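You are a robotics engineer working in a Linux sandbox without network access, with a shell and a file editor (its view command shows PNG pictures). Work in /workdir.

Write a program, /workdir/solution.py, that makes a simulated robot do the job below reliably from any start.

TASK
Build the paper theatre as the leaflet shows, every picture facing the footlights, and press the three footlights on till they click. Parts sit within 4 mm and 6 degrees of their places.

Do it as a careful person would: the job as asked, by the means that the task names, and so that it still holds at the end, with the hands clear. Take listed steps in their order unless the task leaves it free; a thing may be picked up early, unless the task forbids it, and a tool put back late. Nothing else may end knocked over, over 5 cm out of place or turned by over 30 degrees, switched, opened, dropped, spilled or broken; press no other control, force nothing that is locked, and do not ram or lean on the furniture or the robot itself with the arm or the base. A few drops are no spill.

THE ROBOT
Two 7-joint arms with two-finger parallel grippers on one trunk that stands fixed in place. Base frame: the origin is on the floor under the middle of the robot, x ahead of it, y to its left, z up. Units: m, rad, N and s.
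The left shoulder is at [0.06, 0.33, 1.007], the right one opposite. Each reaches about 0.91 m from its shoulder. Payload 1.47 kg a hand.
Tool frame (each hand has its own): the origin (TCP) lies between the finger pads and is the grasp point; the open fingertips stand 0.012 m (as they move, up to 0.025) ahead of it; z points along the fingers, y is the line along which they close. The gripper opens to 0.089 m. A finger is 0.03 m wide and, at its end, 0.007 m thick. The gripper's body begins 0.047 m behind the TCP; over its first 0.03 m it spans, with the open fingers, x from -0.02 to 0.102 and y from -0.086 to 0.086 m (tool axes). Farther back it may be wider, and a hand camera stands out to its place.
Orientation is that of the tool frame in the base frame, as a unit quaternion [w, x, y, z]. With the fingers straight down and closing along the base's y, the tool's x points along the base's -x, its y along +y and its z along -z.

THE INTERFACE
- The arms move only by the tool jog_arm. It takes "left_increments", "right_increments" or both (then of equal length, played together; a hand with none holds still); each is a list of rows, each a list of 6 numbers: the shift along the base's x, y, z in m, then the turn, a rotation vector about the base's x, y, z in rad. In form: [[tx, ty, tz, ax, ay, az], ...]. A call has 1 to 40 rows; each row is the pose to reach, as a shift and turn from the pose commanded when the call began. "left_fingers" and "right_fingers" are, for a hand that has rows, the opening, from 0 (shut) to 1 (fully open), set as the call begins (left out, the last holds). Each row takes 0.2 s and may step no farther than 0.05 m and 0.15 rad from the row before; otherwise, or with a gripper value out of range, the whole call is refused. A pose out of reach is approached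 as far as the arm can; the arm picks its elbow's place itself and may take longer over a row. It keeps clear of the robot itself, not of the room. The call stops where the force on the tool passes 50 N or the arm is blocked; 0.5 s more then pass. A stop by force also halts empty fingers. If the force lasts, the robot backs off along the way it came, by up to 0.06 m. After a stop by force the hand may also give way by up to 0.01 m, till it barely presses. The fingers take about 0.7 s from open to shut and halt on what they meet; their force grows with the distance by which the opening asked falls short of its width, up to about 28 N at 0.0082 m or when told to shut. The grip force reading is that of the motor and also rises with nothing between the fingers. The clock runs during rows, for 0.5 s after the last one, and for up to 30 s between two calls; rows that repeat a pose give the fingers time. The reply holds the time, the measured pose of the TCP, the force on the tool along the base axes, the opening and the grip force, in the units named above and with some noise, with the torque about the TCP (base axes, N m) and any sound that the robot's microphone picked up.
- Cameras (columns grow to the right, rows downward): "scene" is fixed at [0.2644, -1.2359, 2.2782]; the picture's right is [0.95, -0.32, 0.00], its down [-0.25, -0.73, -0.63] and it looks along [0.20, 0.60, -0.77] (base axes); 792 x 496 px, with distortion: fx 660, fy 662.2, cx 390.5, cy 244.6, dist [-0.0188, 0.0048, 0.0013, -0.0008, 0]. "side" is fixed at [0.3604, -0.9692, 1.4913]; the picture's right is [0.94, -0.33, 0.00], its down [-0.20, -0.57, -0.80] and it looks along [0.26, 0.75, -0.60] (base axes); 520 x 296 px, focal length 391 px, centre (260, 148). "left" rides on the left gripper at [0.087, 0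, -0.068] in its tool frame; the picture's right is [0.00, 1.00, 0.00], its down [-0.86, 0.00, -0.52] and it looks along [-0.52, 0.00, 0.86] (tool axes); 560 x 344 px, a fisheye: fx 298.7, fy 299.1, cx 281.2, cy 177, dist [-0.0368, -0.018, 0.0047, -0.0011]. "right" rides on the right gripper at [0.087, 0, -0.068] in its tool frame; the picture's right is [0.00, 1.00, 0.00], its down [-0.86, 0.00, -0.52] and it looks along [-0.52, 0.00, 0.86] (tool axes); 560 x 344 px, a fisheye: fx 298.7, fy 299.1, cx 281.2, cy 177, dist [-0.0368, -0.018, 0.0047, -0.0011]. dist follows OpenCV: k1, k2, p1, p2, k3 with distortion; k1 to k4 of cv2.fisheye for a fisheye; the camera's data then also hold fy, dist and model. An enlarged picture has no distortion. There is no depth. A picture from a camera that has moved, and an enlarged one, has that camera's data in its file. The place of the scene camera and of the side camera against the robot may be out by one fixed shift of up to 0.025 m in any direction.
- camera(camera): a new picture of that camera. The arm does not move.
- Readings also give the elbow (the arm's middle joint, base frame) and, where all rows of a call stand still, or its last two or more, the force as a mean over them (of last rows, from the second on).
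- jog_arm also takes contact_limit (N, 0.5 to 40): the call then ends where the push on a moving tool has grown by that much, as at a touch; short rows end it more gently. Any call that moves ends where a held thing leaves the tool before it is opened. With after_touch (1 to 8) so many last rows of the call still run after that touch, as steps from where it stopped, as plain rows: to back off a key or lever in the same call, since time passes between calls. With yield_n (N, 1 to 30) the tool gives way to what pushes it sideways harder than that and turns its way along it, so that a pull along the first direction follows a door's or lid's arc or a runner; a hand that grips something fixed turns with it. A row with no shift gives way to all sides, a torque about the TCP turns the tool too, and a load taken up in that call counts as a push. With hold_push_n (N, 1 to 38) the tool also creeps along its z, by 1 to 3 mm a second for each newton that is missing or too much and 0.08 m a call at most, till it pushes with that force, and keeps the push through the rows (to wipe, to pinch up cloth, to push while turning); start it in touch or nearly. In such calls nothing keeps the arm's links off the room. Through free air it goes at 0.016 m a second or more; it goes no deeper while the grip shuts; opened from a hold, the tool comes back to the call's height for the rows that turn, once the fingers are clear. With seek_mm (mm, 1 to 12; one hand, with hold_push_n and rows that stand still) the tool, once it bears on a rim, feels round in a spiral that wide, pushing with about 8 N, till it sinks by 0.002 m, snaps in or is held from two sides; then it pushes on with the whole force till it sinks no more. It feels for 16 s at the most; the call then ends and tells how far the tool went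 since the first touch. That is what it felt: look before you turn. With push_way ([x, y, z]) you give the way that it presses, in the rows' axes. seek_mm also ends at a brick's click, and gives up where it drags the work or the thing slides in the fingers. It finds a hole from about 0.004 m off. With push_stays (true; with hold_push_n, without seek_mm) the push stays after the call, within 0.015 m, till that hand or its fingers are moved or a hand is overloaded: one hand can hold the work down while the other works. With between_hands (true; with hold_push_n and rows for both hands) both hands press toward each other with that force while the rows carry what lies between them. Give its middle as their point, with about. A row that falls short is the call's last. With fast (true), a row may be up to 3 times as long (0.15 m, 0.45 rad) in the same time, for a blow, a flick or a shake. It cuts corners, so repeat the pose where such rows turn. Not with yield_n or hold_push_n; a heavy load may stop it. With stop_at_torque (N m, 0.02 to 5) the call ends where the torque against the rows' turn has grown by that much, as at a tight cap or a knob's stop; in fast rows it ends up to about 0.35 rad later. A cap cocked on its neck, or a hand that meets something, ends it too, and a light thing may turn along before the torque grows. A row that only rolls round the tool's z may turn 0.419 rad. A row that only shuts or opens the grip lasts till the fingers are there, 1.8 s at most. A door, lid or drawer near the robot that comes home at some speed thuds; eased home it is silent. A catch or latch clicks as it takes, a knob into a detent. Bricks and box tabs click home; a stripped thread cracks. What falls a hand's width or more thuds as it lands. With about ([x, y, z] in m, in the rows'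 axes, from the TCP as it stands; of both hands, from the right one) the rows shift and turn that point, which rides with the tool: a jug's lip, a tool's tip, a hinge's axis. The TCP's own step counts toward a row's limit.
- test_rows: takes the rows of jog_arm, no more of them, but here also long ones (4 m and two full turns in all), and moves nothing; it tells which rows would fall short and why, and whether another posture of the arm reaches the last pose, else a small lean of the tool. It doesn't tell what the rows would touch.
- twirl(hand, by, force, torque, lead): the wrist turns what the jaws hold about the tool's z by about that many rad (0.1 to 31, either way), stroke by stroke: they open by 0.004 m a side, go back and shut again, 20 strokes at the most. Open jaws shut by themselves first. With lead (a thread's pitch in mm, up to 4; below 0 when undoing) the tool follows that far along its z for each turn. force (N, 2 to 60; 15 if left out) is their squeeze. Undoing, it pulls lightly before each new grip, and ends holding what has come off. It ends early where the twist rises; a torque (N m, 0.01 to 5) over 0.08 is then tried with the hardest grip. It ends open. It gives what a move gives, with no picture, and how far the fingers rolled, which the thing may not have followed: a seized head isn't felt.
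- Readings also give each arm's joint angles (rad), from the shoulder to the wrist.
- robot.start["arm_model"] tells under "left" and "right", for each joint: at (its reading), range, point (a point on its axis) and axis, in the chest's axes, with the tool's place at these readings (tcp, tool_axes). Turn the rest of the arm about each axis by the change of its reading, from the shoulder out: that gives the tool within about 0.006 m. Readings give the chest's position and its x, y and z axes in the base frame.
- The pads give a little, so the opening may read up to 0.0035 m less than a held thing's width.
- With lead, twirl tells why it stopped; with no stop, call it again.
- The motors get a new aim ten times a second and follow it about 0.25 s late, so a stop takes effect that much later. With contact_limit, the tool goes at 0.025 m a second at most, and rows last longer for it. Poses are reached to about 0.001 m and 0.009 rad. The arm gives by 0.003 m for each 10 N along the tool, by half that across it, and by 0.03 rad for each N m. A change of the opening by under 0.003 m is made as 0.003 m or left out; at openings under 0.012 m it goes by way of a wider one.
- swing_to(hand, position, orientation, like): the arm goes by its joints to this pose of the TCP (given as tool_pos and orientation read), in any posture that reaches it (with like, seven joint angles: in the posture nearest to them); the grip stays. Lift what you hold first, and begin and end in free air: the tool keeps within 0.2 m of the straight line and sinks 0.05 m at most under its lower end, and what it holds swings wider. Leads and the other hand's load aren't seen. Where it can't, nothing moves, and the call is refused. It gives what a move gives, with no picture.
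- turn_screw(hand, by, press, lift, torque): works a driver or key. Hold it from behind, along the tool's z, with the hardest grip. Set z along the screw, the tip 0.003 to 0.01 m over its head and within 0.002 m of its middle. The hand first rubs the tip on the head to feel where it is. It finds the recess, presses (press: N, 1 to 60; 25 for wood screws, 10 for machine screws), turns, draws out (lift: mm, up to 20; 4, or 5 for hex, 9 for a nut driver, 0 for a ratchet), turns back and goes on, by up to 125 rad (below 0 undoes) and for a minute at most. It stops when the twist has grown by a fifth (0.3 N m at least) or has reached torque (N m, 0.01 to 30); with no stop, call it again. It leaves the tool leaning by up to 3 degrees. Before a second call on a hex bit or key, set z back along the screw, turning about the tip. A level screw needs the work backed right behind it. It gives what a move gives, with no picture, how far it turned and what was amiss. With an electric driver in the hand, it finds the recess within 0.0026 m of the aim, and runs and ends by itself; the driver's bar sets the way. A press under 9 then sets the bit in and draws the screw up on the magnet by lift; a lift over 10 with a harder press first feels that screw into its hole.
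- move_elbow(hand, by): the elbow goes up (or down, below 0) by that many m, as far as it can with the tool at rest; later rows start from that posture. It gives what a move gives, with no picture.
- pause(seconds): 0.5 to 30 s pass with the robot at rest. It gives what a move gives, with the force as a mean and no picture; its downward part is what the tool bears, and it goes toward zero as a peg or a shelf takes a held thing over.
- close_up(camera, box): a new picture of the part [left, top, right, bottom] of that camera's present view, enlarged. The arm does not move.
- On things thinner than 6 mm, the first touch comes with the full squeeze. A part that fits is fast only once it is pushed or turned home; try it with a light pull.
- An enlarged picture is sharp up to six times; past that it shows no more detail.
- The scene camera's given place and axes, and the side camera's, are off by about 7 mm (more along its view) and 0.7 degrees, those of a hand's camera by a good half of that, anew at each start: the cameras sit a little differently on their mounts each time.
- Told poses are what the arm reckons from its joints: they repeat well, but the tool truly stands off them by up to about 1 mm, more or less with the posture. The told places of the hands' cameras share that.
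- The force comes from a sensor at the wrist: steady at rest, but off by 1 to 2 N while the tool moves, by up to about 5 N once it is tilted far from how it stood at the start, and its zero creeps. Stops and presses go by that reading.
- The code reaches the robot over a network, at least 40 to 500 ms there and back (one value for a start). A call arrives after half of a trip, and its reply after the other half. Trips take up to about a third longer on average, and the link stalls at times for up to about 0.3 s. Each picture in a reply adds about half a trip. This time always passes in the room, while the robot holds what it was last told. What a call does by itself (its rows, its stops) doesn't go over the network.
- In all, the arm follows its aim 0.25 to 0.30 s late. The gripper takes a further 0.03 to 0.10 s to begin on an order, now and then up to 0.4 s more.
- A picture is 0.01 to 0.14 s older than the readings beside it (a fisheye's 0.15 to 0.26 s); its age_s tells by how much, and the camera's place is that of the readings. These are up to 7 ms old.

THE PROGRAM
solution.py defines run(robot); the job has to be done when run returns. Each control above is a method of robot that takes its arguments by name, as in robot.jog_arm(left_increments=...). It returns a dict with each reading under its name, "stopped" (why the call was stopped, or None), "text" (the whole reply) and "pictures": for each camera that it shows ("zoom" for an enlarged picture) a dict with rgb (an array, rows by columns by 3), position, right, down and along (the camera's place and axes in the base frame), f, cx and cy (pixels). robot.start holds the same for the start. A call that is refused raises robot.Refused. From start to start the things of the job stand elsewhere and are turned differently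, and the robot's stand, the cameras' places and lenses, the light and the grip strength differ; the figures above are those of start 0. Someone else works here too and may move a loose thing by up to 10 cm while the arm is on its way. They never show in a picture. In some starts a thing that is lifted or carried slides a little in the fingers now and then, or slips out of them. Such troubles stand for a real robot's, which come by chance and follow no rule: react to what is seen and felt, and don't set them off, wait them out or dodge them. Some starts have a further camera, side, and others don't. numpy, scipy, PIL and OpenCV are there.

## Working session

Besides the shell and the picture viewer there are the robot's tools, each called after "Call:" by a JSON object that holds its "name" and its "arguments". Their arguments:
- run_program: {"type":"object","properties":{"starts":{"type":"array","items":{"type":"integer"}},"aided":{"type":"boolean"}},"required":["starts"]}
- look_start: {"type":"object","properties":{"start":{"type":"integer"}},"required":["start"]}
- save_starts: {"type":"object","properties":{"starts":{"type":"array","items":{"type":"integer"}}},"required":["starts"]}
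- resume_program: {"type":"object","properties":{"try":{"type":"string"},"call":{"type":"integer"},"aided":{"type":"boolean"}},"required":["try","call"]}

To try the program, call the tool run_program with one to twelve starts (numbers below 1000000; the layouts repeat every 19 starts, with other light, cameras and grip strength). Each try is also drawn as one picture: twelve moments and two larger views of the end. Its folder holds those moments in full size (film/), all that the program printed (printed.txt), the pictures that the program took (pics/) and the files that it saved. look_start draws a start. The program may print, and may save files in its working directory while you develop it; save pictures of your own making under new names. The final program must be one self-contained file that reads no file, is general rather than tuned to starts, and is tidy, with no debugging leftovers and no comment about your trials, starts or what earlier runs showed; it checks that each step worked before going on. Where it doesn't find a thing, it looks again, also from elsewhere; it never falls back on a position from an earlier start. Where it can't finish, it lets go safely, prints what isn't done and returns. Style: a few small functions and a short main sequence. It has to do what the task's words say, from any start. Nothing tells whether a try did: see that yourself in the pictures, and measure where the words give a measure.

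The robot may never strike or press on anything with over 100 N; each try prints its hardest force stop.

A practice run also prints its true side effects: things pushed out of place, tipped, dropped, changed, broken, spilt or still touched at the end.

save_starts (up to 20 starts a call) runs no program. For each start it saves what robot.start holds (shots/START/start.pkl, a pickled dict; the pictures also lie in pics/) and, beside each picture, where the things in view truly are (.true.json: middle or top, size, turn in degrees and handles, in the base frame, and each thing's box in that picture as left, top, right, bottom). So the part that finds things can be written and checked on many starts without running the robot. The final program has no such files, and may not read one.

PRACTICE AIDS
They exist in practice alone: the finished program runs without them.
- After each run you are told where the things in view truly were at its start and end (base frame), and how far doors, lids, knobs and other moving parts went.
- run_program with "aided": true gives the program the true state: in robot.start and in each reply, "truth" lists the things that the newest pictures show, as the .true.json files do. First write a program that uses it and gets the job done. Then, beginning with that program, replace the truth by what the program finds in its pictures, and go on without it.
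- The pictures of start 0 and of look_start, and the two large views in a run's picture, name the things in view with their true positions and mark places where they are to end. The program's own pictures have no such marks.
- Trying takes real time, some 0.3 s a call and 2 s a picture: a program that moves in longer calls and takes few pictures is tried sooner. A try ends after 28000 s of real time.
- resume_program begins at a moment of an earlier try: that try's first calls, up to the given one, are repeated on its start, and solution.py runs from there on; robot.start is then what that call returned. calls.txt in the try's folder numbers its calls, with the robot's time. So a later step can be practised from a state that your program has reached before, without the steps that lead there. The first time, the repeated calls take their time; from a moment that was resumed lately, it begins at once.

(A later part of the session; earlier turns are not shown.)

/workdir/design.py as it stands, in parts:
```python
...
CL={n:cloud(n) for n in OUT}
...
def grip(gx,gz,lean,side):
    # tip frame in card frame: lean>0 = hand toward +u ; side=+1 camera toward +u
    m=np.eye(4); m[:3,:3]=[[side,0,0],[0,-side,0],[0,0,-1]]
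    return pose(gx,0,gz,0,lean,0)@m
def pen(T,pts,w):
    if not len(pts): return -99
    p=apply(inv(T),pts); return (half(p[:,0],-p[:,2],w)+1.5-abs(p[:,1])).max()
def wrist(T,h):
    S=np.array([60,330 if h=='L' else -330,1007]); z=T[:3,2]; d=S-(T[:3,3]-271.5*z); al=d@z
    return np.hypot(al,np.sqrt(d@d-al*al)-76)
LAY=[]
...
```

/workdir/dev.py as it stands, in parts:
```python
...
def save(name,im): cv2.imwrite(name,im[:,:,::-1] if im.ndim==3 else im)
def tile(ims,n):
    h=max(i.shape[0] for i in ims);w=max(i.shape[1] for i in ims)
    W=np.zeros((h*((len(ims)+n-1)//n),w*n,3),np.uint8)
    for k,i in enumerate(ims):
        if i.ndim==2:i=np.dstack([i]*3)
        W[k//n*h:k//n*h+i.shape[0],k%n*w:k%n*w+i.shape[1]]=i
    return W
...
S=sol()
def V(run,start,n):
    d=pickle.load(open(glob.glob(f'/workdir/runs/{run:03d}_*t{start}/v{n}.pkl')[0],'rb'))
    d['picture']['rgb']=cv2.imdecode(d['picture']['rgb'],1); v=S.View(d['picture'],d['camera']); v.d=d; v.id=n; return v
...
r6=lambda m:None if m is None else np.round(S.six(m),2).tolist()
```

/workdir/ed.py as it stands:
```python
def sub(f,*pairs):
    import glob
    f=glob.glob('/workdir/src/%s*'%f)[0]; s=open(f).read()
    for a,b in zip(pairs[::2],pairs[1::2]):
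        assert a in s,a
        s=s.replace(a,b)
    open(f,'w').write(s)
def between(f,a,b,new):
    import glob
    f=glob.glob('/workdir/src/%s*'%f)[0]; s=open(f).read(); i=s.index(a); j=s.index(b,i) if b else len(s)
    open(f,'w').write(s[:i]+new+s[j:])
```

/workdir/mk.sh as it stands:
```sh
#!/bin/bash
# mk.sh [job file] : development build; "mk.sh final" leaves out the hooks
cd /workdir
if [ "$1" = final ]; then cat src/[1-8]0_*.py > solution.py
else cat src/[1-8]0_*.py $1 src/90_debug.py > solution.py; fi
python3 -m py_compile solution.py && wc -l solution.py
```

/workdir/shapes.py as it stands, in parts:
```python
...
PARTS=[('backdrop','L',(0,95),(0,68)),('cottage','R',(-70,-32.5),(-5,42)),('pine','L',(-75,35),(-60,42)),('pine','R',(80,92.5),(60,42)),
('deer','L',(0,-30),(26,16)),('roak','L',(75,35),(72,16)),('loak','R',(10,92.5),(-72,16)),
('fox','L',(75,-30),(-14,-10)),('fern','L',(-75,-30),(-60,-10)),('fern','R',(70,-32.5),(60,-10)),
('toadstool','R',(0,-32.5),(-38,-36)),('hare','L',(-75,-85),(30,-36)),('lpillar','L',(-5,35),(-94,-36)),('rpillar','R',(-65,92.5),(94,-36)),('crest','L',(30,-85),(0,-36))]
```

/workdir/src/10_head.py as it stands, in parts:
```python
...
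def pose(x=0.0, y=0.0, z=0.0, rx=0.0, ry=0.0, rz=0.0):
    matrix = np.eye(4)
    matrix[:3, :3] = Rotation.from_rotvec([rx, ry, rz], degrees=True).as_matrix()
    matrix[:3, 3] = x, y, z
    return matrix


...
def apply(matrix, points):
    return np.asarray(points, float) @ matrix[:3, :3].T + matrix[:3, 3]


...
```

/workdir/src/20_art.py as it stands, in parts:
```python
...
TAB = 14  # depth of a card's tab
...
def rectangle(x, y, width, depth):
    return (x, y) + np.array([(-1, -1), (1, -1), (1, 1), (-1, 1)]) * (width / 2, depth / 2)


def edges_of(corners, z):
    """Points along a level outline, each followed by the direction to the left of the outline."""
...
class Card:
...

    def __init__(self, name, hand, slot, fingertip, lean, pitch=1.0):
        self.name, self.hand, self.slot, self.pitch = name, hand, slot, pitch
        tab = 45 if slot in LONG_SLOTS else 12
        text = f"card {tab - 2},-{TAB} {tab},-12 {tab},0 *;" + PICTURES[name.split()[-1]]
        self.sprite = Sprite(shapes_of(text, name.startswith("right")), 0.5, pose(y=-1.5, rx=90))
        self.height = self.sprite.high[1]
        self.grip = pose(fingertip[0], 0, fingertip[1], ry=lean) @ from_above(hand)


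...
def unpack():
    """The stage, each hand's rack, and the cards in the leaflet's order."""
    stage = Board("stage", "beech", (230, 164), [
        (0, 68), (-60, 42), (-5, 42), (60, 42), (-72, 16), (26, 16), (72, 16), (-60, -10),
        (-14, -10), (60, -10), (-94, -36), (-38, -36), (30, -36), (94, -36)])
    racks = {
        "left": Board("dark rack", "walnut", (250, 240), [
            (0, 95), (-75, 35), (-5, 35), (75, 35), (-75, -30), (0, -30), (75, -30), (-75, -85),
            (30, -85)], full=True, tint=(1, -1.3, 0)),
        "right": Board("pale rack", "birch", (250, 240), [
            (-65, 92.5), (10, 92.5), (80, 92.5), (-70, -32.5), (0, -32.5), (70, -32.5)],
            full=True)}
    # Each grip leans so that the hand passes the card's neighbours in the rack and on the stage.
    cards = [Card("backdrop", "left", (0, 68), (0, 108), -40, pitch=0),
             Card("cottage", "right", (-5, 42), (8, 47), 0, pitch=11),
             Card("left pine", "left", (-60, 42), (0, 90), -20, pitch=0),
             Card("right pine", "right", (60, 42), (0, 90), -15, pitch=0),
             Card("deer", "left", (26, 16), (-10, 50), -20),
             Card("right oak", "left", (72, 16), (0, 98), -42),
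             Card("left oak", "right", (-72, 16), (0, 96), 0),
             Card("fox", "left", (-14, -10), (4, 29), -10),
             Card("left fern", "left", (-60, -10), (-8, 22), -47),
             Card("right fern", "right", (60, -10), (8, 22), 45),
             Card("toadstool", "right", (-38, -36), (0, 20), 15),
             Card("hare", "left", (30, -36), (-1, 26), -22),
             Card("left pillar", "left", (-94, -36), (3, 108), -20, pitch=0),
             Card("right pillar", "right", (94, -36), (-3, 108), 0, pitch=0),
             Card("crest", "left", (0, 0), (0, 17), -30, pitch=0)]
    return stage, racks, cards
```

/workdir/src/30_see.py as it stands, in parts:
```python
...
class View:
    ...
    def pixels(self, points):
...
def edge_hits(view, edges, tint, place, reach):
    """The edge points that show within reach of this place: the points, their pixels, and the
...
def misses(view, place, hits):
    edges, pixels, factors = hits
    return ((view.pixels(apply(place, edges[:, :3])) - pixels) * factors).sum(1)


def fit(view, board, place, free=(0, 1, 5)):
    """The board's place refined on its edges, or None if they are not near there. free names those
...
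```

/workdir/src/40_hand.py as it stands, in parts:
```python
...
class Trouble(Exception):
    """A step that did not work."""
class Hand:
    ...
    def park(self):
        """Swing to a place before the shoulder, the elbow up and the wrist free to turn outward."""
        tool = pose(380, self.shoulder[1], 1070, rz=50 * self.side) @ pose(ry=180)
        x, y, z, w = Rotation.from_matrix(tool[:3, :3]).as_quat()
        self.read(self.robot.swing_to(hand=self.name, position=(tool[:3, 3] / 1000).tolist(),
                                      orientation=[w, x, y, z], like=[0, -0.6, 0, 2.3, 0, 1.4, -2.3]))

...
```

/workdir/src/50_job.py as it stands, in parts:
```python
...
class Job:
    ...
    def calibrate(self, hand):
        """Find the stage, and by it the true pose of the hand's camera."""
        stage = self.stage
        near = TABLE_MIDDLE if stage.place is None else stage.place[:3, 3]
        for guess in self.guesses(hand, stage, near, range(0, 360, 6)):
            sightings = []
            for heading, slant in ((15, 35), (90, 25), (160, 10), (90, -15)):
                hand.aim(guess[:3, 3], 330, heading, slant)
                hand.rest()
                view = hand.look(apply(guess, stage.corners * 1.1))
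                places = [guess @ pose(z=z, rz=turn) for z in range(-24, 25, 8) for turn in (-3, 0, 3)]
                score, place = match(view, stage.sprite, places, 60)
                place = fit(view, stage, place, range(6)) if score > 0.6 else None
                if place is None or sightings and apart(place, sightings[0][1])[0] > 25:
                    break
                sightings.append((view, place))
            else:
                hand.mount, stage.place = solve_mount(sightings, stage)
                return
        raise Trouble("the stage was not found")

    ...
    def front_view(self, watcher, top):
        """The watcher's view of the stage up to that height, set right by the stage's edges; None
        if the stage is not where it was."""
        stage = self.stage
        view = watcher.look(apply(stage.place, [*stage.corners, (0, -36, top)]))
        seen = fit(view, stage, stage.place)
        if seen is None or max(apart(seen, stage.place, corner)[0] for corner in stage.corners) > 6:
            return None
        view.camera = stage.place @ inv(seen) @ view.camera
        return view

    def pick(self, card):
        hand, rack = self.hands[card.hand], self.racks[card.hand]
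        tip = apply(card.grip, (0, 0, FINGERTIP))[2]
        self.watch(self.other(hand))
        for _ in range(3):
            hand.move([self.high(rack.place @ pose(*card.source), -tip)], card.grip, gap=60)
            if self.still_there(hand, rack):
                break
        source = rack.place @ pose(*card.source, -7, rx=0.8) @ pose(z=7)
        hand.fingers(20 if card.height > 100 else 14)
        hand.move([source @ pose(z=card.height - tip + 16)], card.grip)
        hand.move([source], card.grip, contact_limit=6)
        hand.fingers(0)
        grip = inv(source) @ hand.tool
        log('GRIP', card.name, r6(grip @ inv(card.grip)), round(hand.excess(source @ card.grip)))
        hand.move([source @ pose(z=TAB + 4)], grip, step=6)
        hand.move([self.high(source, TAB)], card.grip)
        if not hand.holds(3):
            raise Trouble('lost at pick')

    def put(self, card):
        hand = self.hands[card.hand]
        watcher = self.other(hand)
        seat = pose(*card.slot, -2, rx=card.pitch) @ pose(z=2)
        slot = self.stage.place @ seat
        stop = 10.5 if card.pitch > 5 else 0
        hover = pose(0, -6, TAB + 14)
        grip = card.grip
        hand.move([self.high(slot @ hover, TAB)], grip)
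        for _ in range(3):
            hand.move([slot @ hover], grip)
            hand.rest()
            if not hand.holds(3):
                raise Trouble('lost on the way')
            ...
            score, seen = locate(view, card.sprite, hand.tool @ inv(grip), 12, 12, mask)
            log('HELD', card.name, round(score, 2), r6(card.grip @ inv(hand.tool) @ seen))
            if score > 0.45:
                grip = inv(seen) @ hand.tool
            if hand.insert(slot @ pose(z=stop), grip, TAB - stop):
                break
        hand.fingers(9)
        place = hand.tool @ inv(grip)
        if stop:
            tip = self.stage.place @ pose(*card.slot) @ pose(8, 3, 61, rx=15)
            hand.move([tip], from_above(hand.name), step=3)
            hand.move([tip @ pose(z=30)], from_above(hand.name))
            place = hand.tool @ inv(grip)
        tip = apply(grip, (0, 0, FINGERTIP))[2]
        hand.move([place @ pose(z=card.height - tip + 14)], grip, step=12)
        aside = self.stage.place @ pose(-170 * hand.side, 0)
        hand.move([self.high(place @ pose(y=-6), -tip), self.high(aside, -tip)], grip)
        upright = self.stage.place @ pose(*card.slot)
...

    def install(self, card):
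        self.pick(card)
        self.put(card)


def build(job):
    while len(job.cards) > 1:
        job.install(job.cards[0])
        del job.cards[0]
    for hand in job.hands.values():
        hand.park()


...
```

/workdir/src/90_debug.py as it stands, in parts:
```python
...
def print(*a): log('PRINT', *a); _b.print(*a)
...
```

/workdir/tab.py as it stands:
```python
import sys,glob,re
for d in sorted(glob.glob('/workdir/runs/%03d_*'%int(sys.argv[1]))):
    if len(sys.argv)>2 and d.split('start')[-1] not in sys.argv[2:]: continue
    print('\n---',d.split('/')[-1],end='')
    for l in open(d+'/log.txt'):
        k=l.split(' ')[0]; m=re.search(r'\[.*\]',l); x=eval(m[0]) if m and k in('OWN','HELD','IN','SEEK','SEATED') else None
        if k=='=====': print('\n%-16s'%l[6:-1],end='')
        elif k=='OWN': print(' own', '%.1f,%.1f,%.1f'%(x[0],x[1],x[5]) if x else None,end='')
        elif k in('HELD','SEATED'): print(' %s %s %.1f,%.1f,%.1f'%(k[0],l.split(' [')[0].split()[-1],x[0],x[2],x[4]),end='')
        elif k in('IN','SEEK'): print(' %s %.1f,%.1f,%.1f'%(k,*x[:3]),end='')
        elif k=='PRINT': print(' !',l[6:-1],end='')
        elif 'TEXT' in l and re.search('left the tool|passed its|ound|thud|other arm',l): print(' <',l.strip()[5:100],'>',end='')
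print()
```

```bash
cd /workdir && grep -B7 "^Traceback" runs/017_start9/log.txt | cut -c1-170 | head -4; grep -h -B3 "GRIP left pillar\|GRIP left oak\|GRIP right pine" runs/017_start17/log.txt | cut -c1-170; python3 -c "
from dev import *
v=V(17,17,75); P=S.pose(580,-388.5,759.4,rz=-92.8); im=v.picture['rgb'].copy()
for p in ((-65,92.5,0),(-65,92.5,132),(10,92.5,0),(80,92.5,0),(0,-32.5,0),(-70,-32.5,0),(70,-32.5,0)): cv2.drawMarker(im,tuple(np.round(v.pixels(S.apply(P,p))).astype(int).tolist()),(0,0,255),0,8)
save('v/a.png',tile([im,V(17,9,77).picture['rgb'],V(17,4,44).picture['rgb']],3))"
```

```text
  #350 t629.4 r fingers/pick n2 at [749.3, -247.5, 955.1] e [-0.1, 0.3, 0.3, 0.1, -0.1, 0.0] F [-0.6, 0.4, -0.2] gap 20.5 0.1 q7 -1.8 
  #351 t630.4 r pick n2 at [751.8, -249.2, 932.0] e [0.5, -0.6, -0.8, -0.0, 0.4, -0.1] F [0.0, 0.2, -0.6] gap 20.5 0.0 q7 -1.8 
  #352 t632.3 r pick n2 at [752.4, -247.5, 916.4] e [0.5, 1.0, 23.6, 0.0, -0.3, 0.2] F [0.0, 0.7, 0.6] gap 20.5 0.1 q7 -1.8 stopped in row 1 (
  #353 t633.5 r fingers/pick n2 at [751.9, -248.8, 916.4] e [-0.5, -1.3, 0.0, -0.0, -0.0, 0.0] F [0.0, 0.5, 0.1] gap 0.0 20.3 q7 -1.8 
  #142 t307.7 r pick n2 at [670.4, -467.0, 913.5] e [0.7, -0.5, 0.4, 0.1, 0.0, -0.2] F [0.0, 0.4, 0.2] gap 20.4 0.0 q7 -1.5 
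  #143 t310.1 r pick n2 at [669.9, -466.0, 872.3] e [-0.4, 0.5, -0.8, 0.1, 0.0, -0.2] F [-0.1, 0.4, 0.1] gap 20.4 0.1 q7 -1.5 
  #144 t311.4 r fingers/pick n2 at [670.6, -466.2, 872.7] e [0.7, -0.2, 0.4, 0.1, -0.3, -0.0] F [1.1, 0.2, 0.3] gap 2.7 24.6 q7 -1.5 
GRIP right pine [-0.76, 0.65, -0.43, 0.2, 0.23, -0.21] -92
--
  #203 t406.5 r pick n2 at [672.0, -402.2, 913.1] e [-0.1, 0.6, 0.2, -0.1, -0.0, 0.1] F [0.2, 0.3, 0.2] gap 20.1 0.1 q7 -1.7 
  #204 t408.7 r pick n2 at [672.5, -402.8, 880.0] e [-0.1, 0.1, 0.1, -0.1, -0.0, -0.4] F [0.2, 0.2, 0.4] gap 20.1 0.0 q7 -1.7 
  #205 t410.2 r fingers/pick n2 at [672.7, -402.9, 880.2] e [0.2, -0.1, 0.2, -0.1, -0.2, -0.0] F [0.9, 0.1, 0.4] gap 2.7 25.8 q7 -1.7 
GRIP left oak [0.49, 0.67, 0.26, 0.26, -0.22, -0.38] -90
--
  #323 t602.3 l pick n2 at [628.8, 185.5, 931.2] e [0.3, -0.3, 0.7, -0.0, 0.0, -0.3] F [0.7, -0.8, 0.7] gap 19.5 0.1 q7 -1.6 
  #324 t604.8 l pick n2 at [628.7, 186.1, 890.5] e [-0.4, 0.3, 0.0, 0.5, 0.1, 0.1] F [0.9, -0.6, 0.7] gap 19.5 0.1 q7 -1.6 
  #325 t606.3 l fingers/pick n2 at [628.8, 186.1, 890.7] e [0.1, 0.0, 0.2, 0.0, 0.0, -0.0] F [0.7, -0.3, 0.9] gap 2.7 25.5 q7 -1.6 
GRIP left pillar [-1.35, -0.49, 0.18, -0.11, 0.47, 0.11] -134
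```

View /workdir/v/a.png

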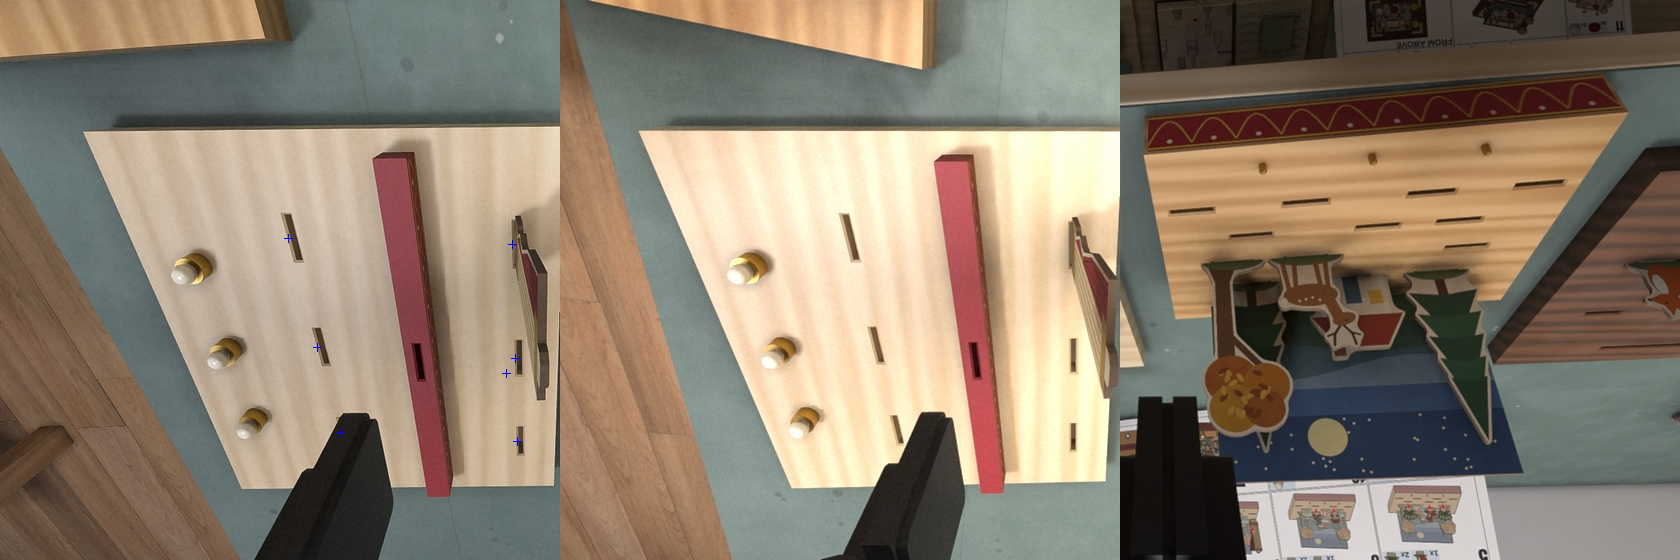

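```bash
cd /workdir && cat > e.py <<'E'
from dev import *
stage,racks,cards=S.unpack(); R=racks['right']
for st,n,P in ((17,75,S.pose(580,-388.5,759.4,rz=-92.8)),(9,77,S.pose(674.3,-330,760.2,rz=-80.2))):
    v=V(17,st,n); p=S.fit(v,R,P,(0,1,2,5)); print(r6(p))
    for sl in ((10,95),(80,95),(-70,-30),(0,-30),(70,-30)):
        e=S.edges_of(S.rectangle(*sl,24.8,3.4)[::-1],-1.2); h=S.edge_hits(v,e,R.tint,p,3); m=S.misses(v,p,h)
        print(sl,[round(float(-np.mean((m*h[0][:,k])[np.abs(h[0][:,k])>.9])),1) for k in (3,4)],end=' ')
    print()
E
python3 e.py 2>/dev/null; cat >> design.py <<'E'
def sweep(i,gx,gz,lean,side,pitch=0,up=0,w=8):
    n,h,r,st=PARTS[i]; G=grip(gx,gz,lean,side); out=[]
    for p in PARTS[:i]:
        on=apply(pose(*p[3],0),CL[p[0]])
        a=max(pen(pose(*st,-3,pitch)@pose(0,0,3+up+l)@G,on,w) for l in range(0,130,2))
        if a>-6: out.append(f'{p[0]} {a:.1f}')
    B=pose(*st,0,pitch)@G
    print(f'{n:9s}{h} g({gx},{gz}) lean {lean} pitch {pitch} up {up}: reach {max(wrist(pose(z=18)@l["S"]@B,h) for l in LAY):.0f}',*out,sep=' | ')
E
python3 - <<'E'
from design import *
for a in [(0,0,108,-40,1,0),(1,8,47,0,-1,11,10),(1,8,47,0,-1,14,10),(2,0,90,-20,1,0),(2,0,90,-20,1,0,5),(3,0,90,-15,-1,0),(4,-10,50,-20,1,1),(4,-10,50,-20,1,4,6),(4,-10,50,-20,1,5,7),(5,0,98,-42,1,1),(5,0,98,-42,1,0),(6,0,96,0,-1,0),(7,4,29,-10,1,1),(7,4,29,-10,1,4,6),(8,-8,22,-47,1,1),(8,-8,22,-47,1,4,6),(9,8,22,45,-1,1),(9,8,22,45,-1,4,6),(10,0,20,15,-1,1),(10,0,20,15,-1,4,6),(11,-1,26,-22,1,1),(11,-1,26,-22,1,4,6),(12,3,108,-20,1,0),(13,-3,108,0,-1,0)]: sweep(*a)
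E
```

```text
[579.74, -388.56, 759.05, -0.0, -0.0, -92.81]
(10, 95) [0.1, 0.3] (80, 95) [0.1, 0.3] (-70, -30) [0.1, 0.3] (0, -30) [-0.0, 0.3] (70, -30) [-0.8, -1.4] 
[673.36, -331.2, 759.01, 0.0, 0.0, -80.23]
(10, 95) [0.1, -0.3] (80, 95) [0.1, -0.2] (-70, -30) [0.0, 0.1] (0, -30) [-0.1, 0.1] (70, -30) [-0.2, 0.0] 
backdrop L g(0,108) lean -40 pitch 0 up 0: reach 631
cottage  R g(8,47) lean 0 pitch 11 up 10: reach 542 | backdrop 0.2
cottage  R g(8,47) lean 0 pitch 14 up 10: reach 528
pine     L g(0,90) lean -20 pitch 0 up 0: reach 623 | backdrop 4.1
pine     L g(0,90) lean -20 pitch 0 up 5: reach 623 | backdrop 2.1
pine     R g(0,90) lean -15 pitch 0 up 0: reach 611 | backdrop 3.4
deer     L g(-10,50) lean -20 pitch 1 up 0: reach 637 | backdrop 3.3
deer     L g(-10,50) lean -20 pitch 4 up 6: reach 625 | backdrop -3.2
deer     L g(-10,50) lean -20 pitch 5 up 7: reach 621 | backdrop -5.4
roak     L g(0,98) lean -42 pitch 1 up 0: reach 620 | pine -4.5
roak     L g(0,98) lean -42 pitch 0 up 0: reach 624 | pine -2.3
loak     R g(0,96) lean 0 pitch 0 up 0: reach 624
fox      L g(4,29) lean -10 pitch 1 up 0: reach 629
fox      L g(4,29) lean -10 pitch 4 up 6: reach 617
fern     L g(-8,22) lean -47 pitch 1 up 0: reach 512 | loak 4.6
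fern     L g(-8,22) lean -47 pitch 4 up 6: reach 504 | loak 0.0
fern     R g(8,22) lean 45 pitch 1 up 0: reach 461 | roak 5.2
fern     R g(8,22) lean 45 pitch 4 up 6: reach 450 | roak 0.8
toadstoolR g(0,20) lean 15 pitch 1 up 0: reach 504
toadstoolR g(0,20) lean 15 pitch 4 up 6: reach 492
hare     L g(-1,26) lean -22 pitch 1 up 0: reach 599
hare     L g(-1,26) lean -22 pitch 4 up 6: reach 589
lpillar  L g(3,108) lean -20 pitch 0 up 0: reach 546
rpillar  R g(-3,108) lean 0 pitch 0 up 0: reach 504
```

```bash
cd /workdir && python3 - <<'E'
from ed import *
sub('20','''            (-65, 92.5), (10, 92.5), (80, 92.5), (-70, -32.5), (0, -32.5), (70, -32.5)],
            full=True)}''','''            (-65, 95), (10, 95), (80, 95), (-70, -30), (0, -30), (70, -30)], full=True)}''',
'pitch=1.0):','pitch=0.0):','-40, pitch=0)','-40, pitch=-0.7)','pitch=11','pitch=12',', pitch=0)',')',
'(-10, 50), -20)','(-10, 50), -20, pitch=4.5)','-47)','-47, pitch=3)','(8, 22), 45)','(8, 22), 45, pitch=3)',
'''        self.grip = pose(''','''        self.drop = max(0, TAB - 2 - 23 / max(pitch, 1))  # how far a pitched card slides by itself
        self.grip = pose(''')
sub('50','stop = 10.5 if card.pitch > 5 else 0','stop = card.drop','        if stop:\n','        if card.pitch > 8:\n',
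'((15, 35), (90, 25), (160, 10), (90, -15))','((10, 55), (90, 25), (160, 10), (90, -15))','330, heading','350, heading',
'source = rack.place @ pose(*card.source, -7, rx=0.8) @ pose(z=7)','source = rack.place @ pose(*card.source)',
'20 if card.height > 100 else 14','22',
'seen = fit(view, stage, stage.place)','seen = fit(view, stage, stage.place, (0, 1, 2, 5))','stage.corners) > 6','stage.corners) > 10',
'''    while len(job.cards) > 1:
        job.install(job.cards[0])
        del job.cards[0]
    for hand in job.hands.values():
        hand.park()
''','''    while job.cards:
        job.install(job.cards[0])
        del job.cards[0]
    for hand in job.hands.values():
        hand.park()
''','''    def install(self, card):
''','''    def install(self, card):
        if card.name == 'crest':
            raise Trouble('end')
''')
E
./mk.sh
```

```text
832 solution.py
```

Call:
{"name": "run_program", "arguments": {"starts": [4,14,15], "aided": true}}

```text
start 4: the program ran to its end; ended at 59 s after 26 calls; force stops 0; side effects: none; picture: runs/018_start4/film.png
truly, at the start (base frame, m): theatre stage middle [0.71, -0.186, 0.758], turned -85.0 degrees; night sky backdrop middle [0.768, 0.085, 0.814], turned -90.0 degrees; pine cut-out middle [0.71, 0.16, 0.81], turned -90.0 degrees; pine cut-out middle [0.783, -0.554, 0.81], turned -87.0 degrees; cottage cut-out middle [0.651, -0.41, 0.782], turned -87.0 degrees; left oak cut-out middle [0.782, -0.486, 0.809], turned -87.0 degrees; right oak cut-out middle [0.708, 0.013, 0.809], turned -90.0 degrees; deer cut-out middle [0.645, 0.086, 0.785], turned -90.0 degrees; fern cut-out middle [0.645, 0.16, 0.77], turned -90.0 degrees; fern cut-out middle [0.658, -0.55, 0.77], turned -87.0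 degrees; fox cut-out middle [0.645, 0.01, 0.774], turned -90.0 degrees; toadstool cut-out middle [0.655, -0.48, 0.769], turned -87.0 degrees; hare cut-out middle [0.59, 0.16, 0.773], turned -90.0 degrees; left curtain pillar middle [0.708, 0.083, 0.819], turned -90.0 degrees; right curtain pillar middle [0.778, -0.401, 0.819], turned -87.0 degrees; star crest middle [0.59, 0.055, 0.768], turned -90.0 degrees
truly, at the end (base frame, m): theatre stage middle [0.71, -0.186, 0.758], turned -85.0 degrees; night sky backdrop middle [0.768, 0.085, 0.814], turned -90.0 degrees; pine cut-out middle [0.71, 0.16, 0.81], turned -90.0 degrees; pine cut-out middle [0.783, -0.554, 0.81], turned -87.0 degrees; cottage cut-out middle [0.651, -0.41, 0.782], turned -87.0 degrees; left oak cut-out middle [0.782, -0.486, 0.809], turned -87.0 degrees; right oak cut-out middle [0.708, 0.013, 0.809], turned -90.0 degrees; deer cut-out middle [0.645, 0.086, 0.785], turned -90.0 degrees; fern cut-out middle [0.645, 0.16, 0.77], turned -90.0 degrees; fern cut-out middle [0.658, -0.55, 0.77], turned -87.0 degrees; fox cut-out middle [0.645, 0.01, 0.774], turned -90.0 degrees; toadstool cut-out middle [0.655, -0.48, 0.769], turned -87.0 degrees; hare cut-out middle [0.59, 0.16, 0.773], turned -90.0 degrees; left curtain pillar middle [0.708, 0.083, 0.819], turned -90.0 degrees; right curtain pillar middle [0.778, -0.401, 0.819], turned -87.0 degrees; star crest middle [0.59, 0.055, 0.768], turned -90.0 degrees
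<run_path>.Trouble: the left arm did not reach its aim

start 14: the program ran to its end; ended at 686 s after 357 calls; force stops 0; side effects: none; picture: runs/018_start14/film.png
truly, at the start (base frame, m): theatre stage middle [0.619, -0.091, 0.758], turned -97.0 degrees; night sky backdrop middle [0.718, 0.185, 0.814], turned -90.0 degrees; pine cut-out middle [0.66, 0.26, 0.81], turned -90.0 degrees; pine cut-out middle [0.733, -0.457, 0.81], turned -91.0 degrees; cottage cut-out middle [0.61, -0.305, 0.782], turned -91.0 degrees; left oak cut-out middle [0.736, -0.389, 0.809], turned -91.0 degrees; right oak cut-out middle [0.658, 0.113, 0.809], turned -90.0 degrees; deer cut-out middle [0.595, 0.186, 0.785], turned -90.0 degrees; fern cut-out middle [0.595, 0.26, 0.77], turned -90.0 degrees; fern cut-out middle [0.608, -0.445, 0.77], turned -91.0 degrees; fox cut-out middle [0.595, 0.11, 0.774], turned -90.0 degrees; toadstool cut-out middle [0.609, -0.375, 0.769], turned -91.0 degrees; hare cut-out middle [0.54, 0.26, 0.773], turned -90.0 degrees; left curtain pillar middle [0.658, 0.183, 0.819], turned -90.0 degrees; right curtain pillar middle [0.738, -0.304, 0.819], turned -91.0 degrees; star crest middle [0.54, 0.155, 0.768], turned -90.0 degrees
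truly, at the end (base frame, m): theatre stage middle [0.551, -0.094, 0.758], turned -90.0 degrees; night sky backdrop middle [0.619, -0.094, 0.825], turned -90.0 degrees; pine cut-out middle [0.593, -0.035, 0.821], turned -90.0 degrees; pine cut-out middle [0.593, -0.154, 0.821], turned -90.0 degrees; cottage cut-out middle [0.593, -0.089, 0.793], turned -90.0 degrees; left oak cut-out middle [0.568, -0.025, 0.82], turned -90.0 degrees; right oak cut-out middle [0.567, -0.164, 0.82], turned -90.0 degrees; deer cut-out middle [0.567, -0.12, 0.796], turned -90.0 degrees; fern cut-out middle [0.541, -0.034, 0.781], turned -90.0 degrees; fern cut-out middle [0.541, -0.154, 0.781], turned -90.0 degrees; fox cut-out middle [0.541, -0.08, 0.785], turned -90.0 degrees; toadstool cut-out middle [0.515, -0.055, 0.78], turned -90.0 degrees; hare cut-out middle [0.515, -0.124, 0.784], turned -90.0 degrees; left curtain pillar middle [0.516, -0.008, 0.83], turned -91.0 degrees; right curtain pillar middle [0.515, -0.18, 0.83], turned -90.0 degrees; star crest middle [0.539, 0.155, 0.768], turned -90.0 degrees
<run_path>.Trouble: end

start 15: the program ran to its end; ended at 691 s after 355 calls; force stops 0; side effects: none; picture: runs/018_start15/film.png
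truly, at the start (base frame, m): theatre stage middle [0.701, -0.103, 0.758], turned -89.0 degrees; night sky backdrop middle [0.779, 0.182, 0.814], turned -89.0 degrees; pine cut-out middle [0.72, 0.256, 0.81], turned -89.0 degrees; pine cut-out middle [0.77, -0.445, 0.81], turned -90.0 degrees; cottage cut-out middle [0.645, -0.295, 0.782], turned -90.0 degrees; left oak cut-out middle [0.772, -0.377, 0.809], turned -90.0 degrees; right oak cut-out middle [0.72, 0.109, 0.809], turned -89.0 degrees; deer cut-out middle [0.656, 0.181, 0.785], turned -89.0 degrees; fern cut-out middle [0.655, 0.256, 0.77], turned -89.0 degrees; fern cut-out middle [0.645, -0.435, 0.77], turned -90.0 degrees; fox cut-out middle [0.656, 0.106, 0.774], turned -89.0 degrees; toadstool cut-out middle [0.645, -0.365, 0.769], turned -90.0 degrees; hare cut-out middle [0.6, 0.255, 0.773], turned -89.0 degrees; left curtain pillar middle [0.719, 0.179, 0.819], turned -89.0 degrees; right curtain pillar middle [0.772, -0.292, 0.819], turned -90.0 degrees; star crest middle [0.601, 0.15, 0.768], turned -89.0 degrees
truly, at the end (base frame, m): theatre stage middle [0.59, -0.09, 0.758], turned -90.0 degrees; night sky backdrop middle [0.659, -0.089, 0.825], turned -90.0 degrees; pine cut-out middle [0.632, -0.03, 0.821], turned -90.0 degrees; pine cut-out middle [0.632, -0.15, 0.821], turned -90.0 degrees; cottage cut-out middle [0.632, -0.085, 0.793], turned -90.0 degrees; left oak cut-out middle [0.606, -0.02, 0.82], turned -90.0 degrees; right oak cut-out middle [0.605, -0.159, 0.82], turned -90.0 degrees; deer cut-out middle [0.605, -0.115, 0.796], turned -90.0 degrees; fern cut-out middle [0.58, -0.029, 0.781], turned -90.0 degrees; fern cut-out middle [0.579, -0.15, 0.781], turned -90.0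 degrees; fox cut-out middle [0.58, -0.076, 0.785], turned -90.0 degrees; toadstool cut-out middle [0.554, -0.052, 0.78], turned -91.0 degrees; hare cut-out middle [0.554, -0.12, 0.784], turned -91.0 degrees; left curtain pillar middle [0.554, -0.003, 0.83], turned -91.0 degrees; right curtain pillar middle [0.554, -0.176, 0.83], turned -90.0 degrees; star crest middle [0.594, 0.148, 0.768], turned -90.0 degrees
<run_path>.Trouble: end
```

```bash
cd /workdir && sed -i "s/elif k=='OWN': print.*/elif k=='OWN' and not x: print(' own None',end='')/" tab.py; python3 tab.py 18; for s in 4 14 15; do grep -A1 "front_view" runs/018_start$s/log.txt | grep -o "view [0-9]* .\|moved.*" | paste - - | awk 'NR%7==1'; grep -h "fit v7 \|fit v15 " runs/018_start$s/log.txt | cut -c1-60; done
```

```text
--- 018_start14
backdrop 66      H 0.82 -0.5,-2.0,0.6 IN 0.1,-0.1,0.5 S 0.77 0.0,-1.0,0.0
cottage 86       H 0.9 0.5,0.0,-0.0 IN -0.1,0.5,0.5 S 0.88 -0.5,0.0,0.8
left pine 108    H 0.89 -0.5,-2.0,0.6 IN -0.4,0.5,9.5 IN -0.2,-0.3,0.1 S 0.85 0.0,-0.5,0.0
right pine 129   H 0.88 1.0,-1.5,-0.6 IN 0.2,-0.3,-0.8 S 0.84 -0.5,-0.5,0.0
deer 149         H 0.71 0.5,-1.0,0.6 IN -0.2,0.2,0.0 S 0.68 0.0,-0.5,0.4
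right oak 169    H 0.82 0.5,-1.5,0.0 IN -0.3,0.2,0.1 S 0.85 0.0,0.0,0.0
left oak 189     H 0.82 -1.0,-1.0,0.0 IN 0.5,0.4,-0.4 S 0.83 0.5,0.0,0.0
fox 209          H 0.73 -1.5,0.0,0.6 IN -0.3,0.1,9.8 IN 0.2,0.6,0.6 S 0.73 0.5,-0.5,-1.2
left fern 230    H 0.85 0.5,-0.5,1.8 IN 0.0,1.0,6.1 IN 0.3,1.1,6.5 IN -0.1,1.9,8.1 IN -0.1,1.3,6.3 IN -0.9,-0.2,0.5 S 0.78 -0.5,-0.5,0.0
right fern 256   H 0.81 -0.0,-0.0,-0.6 IN 0.5,0.1,-0.5 S 0.72 0.5,0.0,-0.8
toadstool 276    H 0.75 0.5,-1.0,1.2 IN -0.2,0.8,9.3 IN 0.1,0.1,0.9 S 0.69 0.0,0.0,-0.4
hare 297         H 0.79 -0.5,-1.5,-1.2 IN -0.4,0.5,0.4 S 0.76 -0.0,0.5,-1.2
left pillar 317  H 0.88 -0.5,-1.0,0.6 IN -0.2,0.7,-0.2 S 0.87 0.0,0.5,0.4
right pillar 337 H 0.84 1.5,-1.5,-0.6 IN 0.2,-0.7,-0.3 S 0.85 -0.5,0.0,-0.4
crest 357        ! <run_path>.Trouble: end
--- 018_start15
backdrop 71      H 0.81 0.0,-1.5,0.6 IN -0.2,-0.2,-0.1 S 0.76 -0.5,0.0,0.4
cottage 91       H 0.9 -0.5,1.0,-0.0 IN 0.1,1.5,2.7 IN 0.0,-0.8,-1.9 S 0.89 0.5,0.0,0.4
left pine 114    H 0.88 0.0,-1.0,-0.0 IN 0.2,0.1,-0.1 S 0.85 0.0,-0.5,0.4
right pine 134   H 0.87 -1.0,-0.5,-0.0 IN 0.2,-0.2,0.4 S 0.84 0.5,-0.5,0.0
deer 154         H 0.66 -0.5,-0.5,0.0 IN 0.1,-0.3,0.1 S 0.66 0.0,-0.5,0.4
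right oak 174    H 0.79 -0.5,-1.0,0.6 IN -0.4,-0.7,-0.2 S 0.84 0.0,0.0,0.0
left oak 194     H 0.81 0.0,0.5,-0.0 IN 0.1,0.4,0.1 S 0.83 -0.5,0.0,0.0
fox 214          H 0.73 -2.5,0.1,2.4 IN 0.0,0.1,0.8 S 0.72 0.0,0.0,0.0
left fern 234    H 0.84 0.9,-1.0,1.2 IN 0.0,-0.3,-0.4 S 0.76 -0.0,-0.5,0.0
right fern 254   H 0.8 0.5,1.0,-1.2 IN -0.5,-0.5,0.8 S 0.74 0.5,-0.5,-0.4
toadstool 274    H 0.77 0.5,1.0,0.6 IN 0.1,-0.3,0.4 S 0.7 0.5,0.0,-0.4
hare 294         H 0.76 -1.5,-0.5,-1.2 IN 0.2,0.2,10.3 IN -0.0,0.6,0.5 S 0.74 0.0,0.5,-0.4
left pillar 315  H 0.87 0.0,-0.5,0.6 IN 0.4,0.3,0.4 S 0.86 0.5,0.5,0.4
right pillar 335 H 0.83 -1.0,0.5,-0.6 IN -0.1,-0.1,0.9 S 0.85 -0.0,1.0,-0.8
crest 355        ! <run_path>.Trouble: end
--- 018_start4 < left hand out of reach, approached as far as the arm can: row 4 (row 4: the arm would meet the  > ! <run_path>.Trouble: the left arm did not reach its aim
   fit v7 pale rack from [683.28, -477.98, 759.55, 0.0, 0.0,
view 23 r	moved [0.28, -0.57, -1.04, 0.0, 0.0, 0.11]
view 36 l	moved [-0.12, -0.33, -0.14, 0.0, 0.0, -0.07]
view 51 r	moved [0.2, -0.93, -0.53, 0.0, 0.0, 0.13]
view 64 l	moved [-0.19, 0.47, -0.32, 0.0, 0.0, -0.08]
   fit v7 pale rack from [639.03, -374.45, 759.69, 0.0, 0.0,
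   fit v15 dark rack from [625.01, 185.29, 760.01, 0.0, 0.0,
view 25 r	moved [-0.65, 0.6, 0.12, 0.0, 0.0, -0.13]
view 38 l	moved [1.46, -2.3, 0.15, 0.0, 0.0, 0.11]
view 53 r	moved [-0.68, 0.41, 0.17, 0.0, 0.0, -0.07]
view 66 l	moved [-0.45, -2.23, -0.13, 0.0, 0.0, 0.13]
   fit v7 pale rack from [677.97, -364.67, 759.0, 0.0, 0.0, 
   fit v15 dark rack from [685.91, 179.6, 760.08, 0.0, 0.0, 
```

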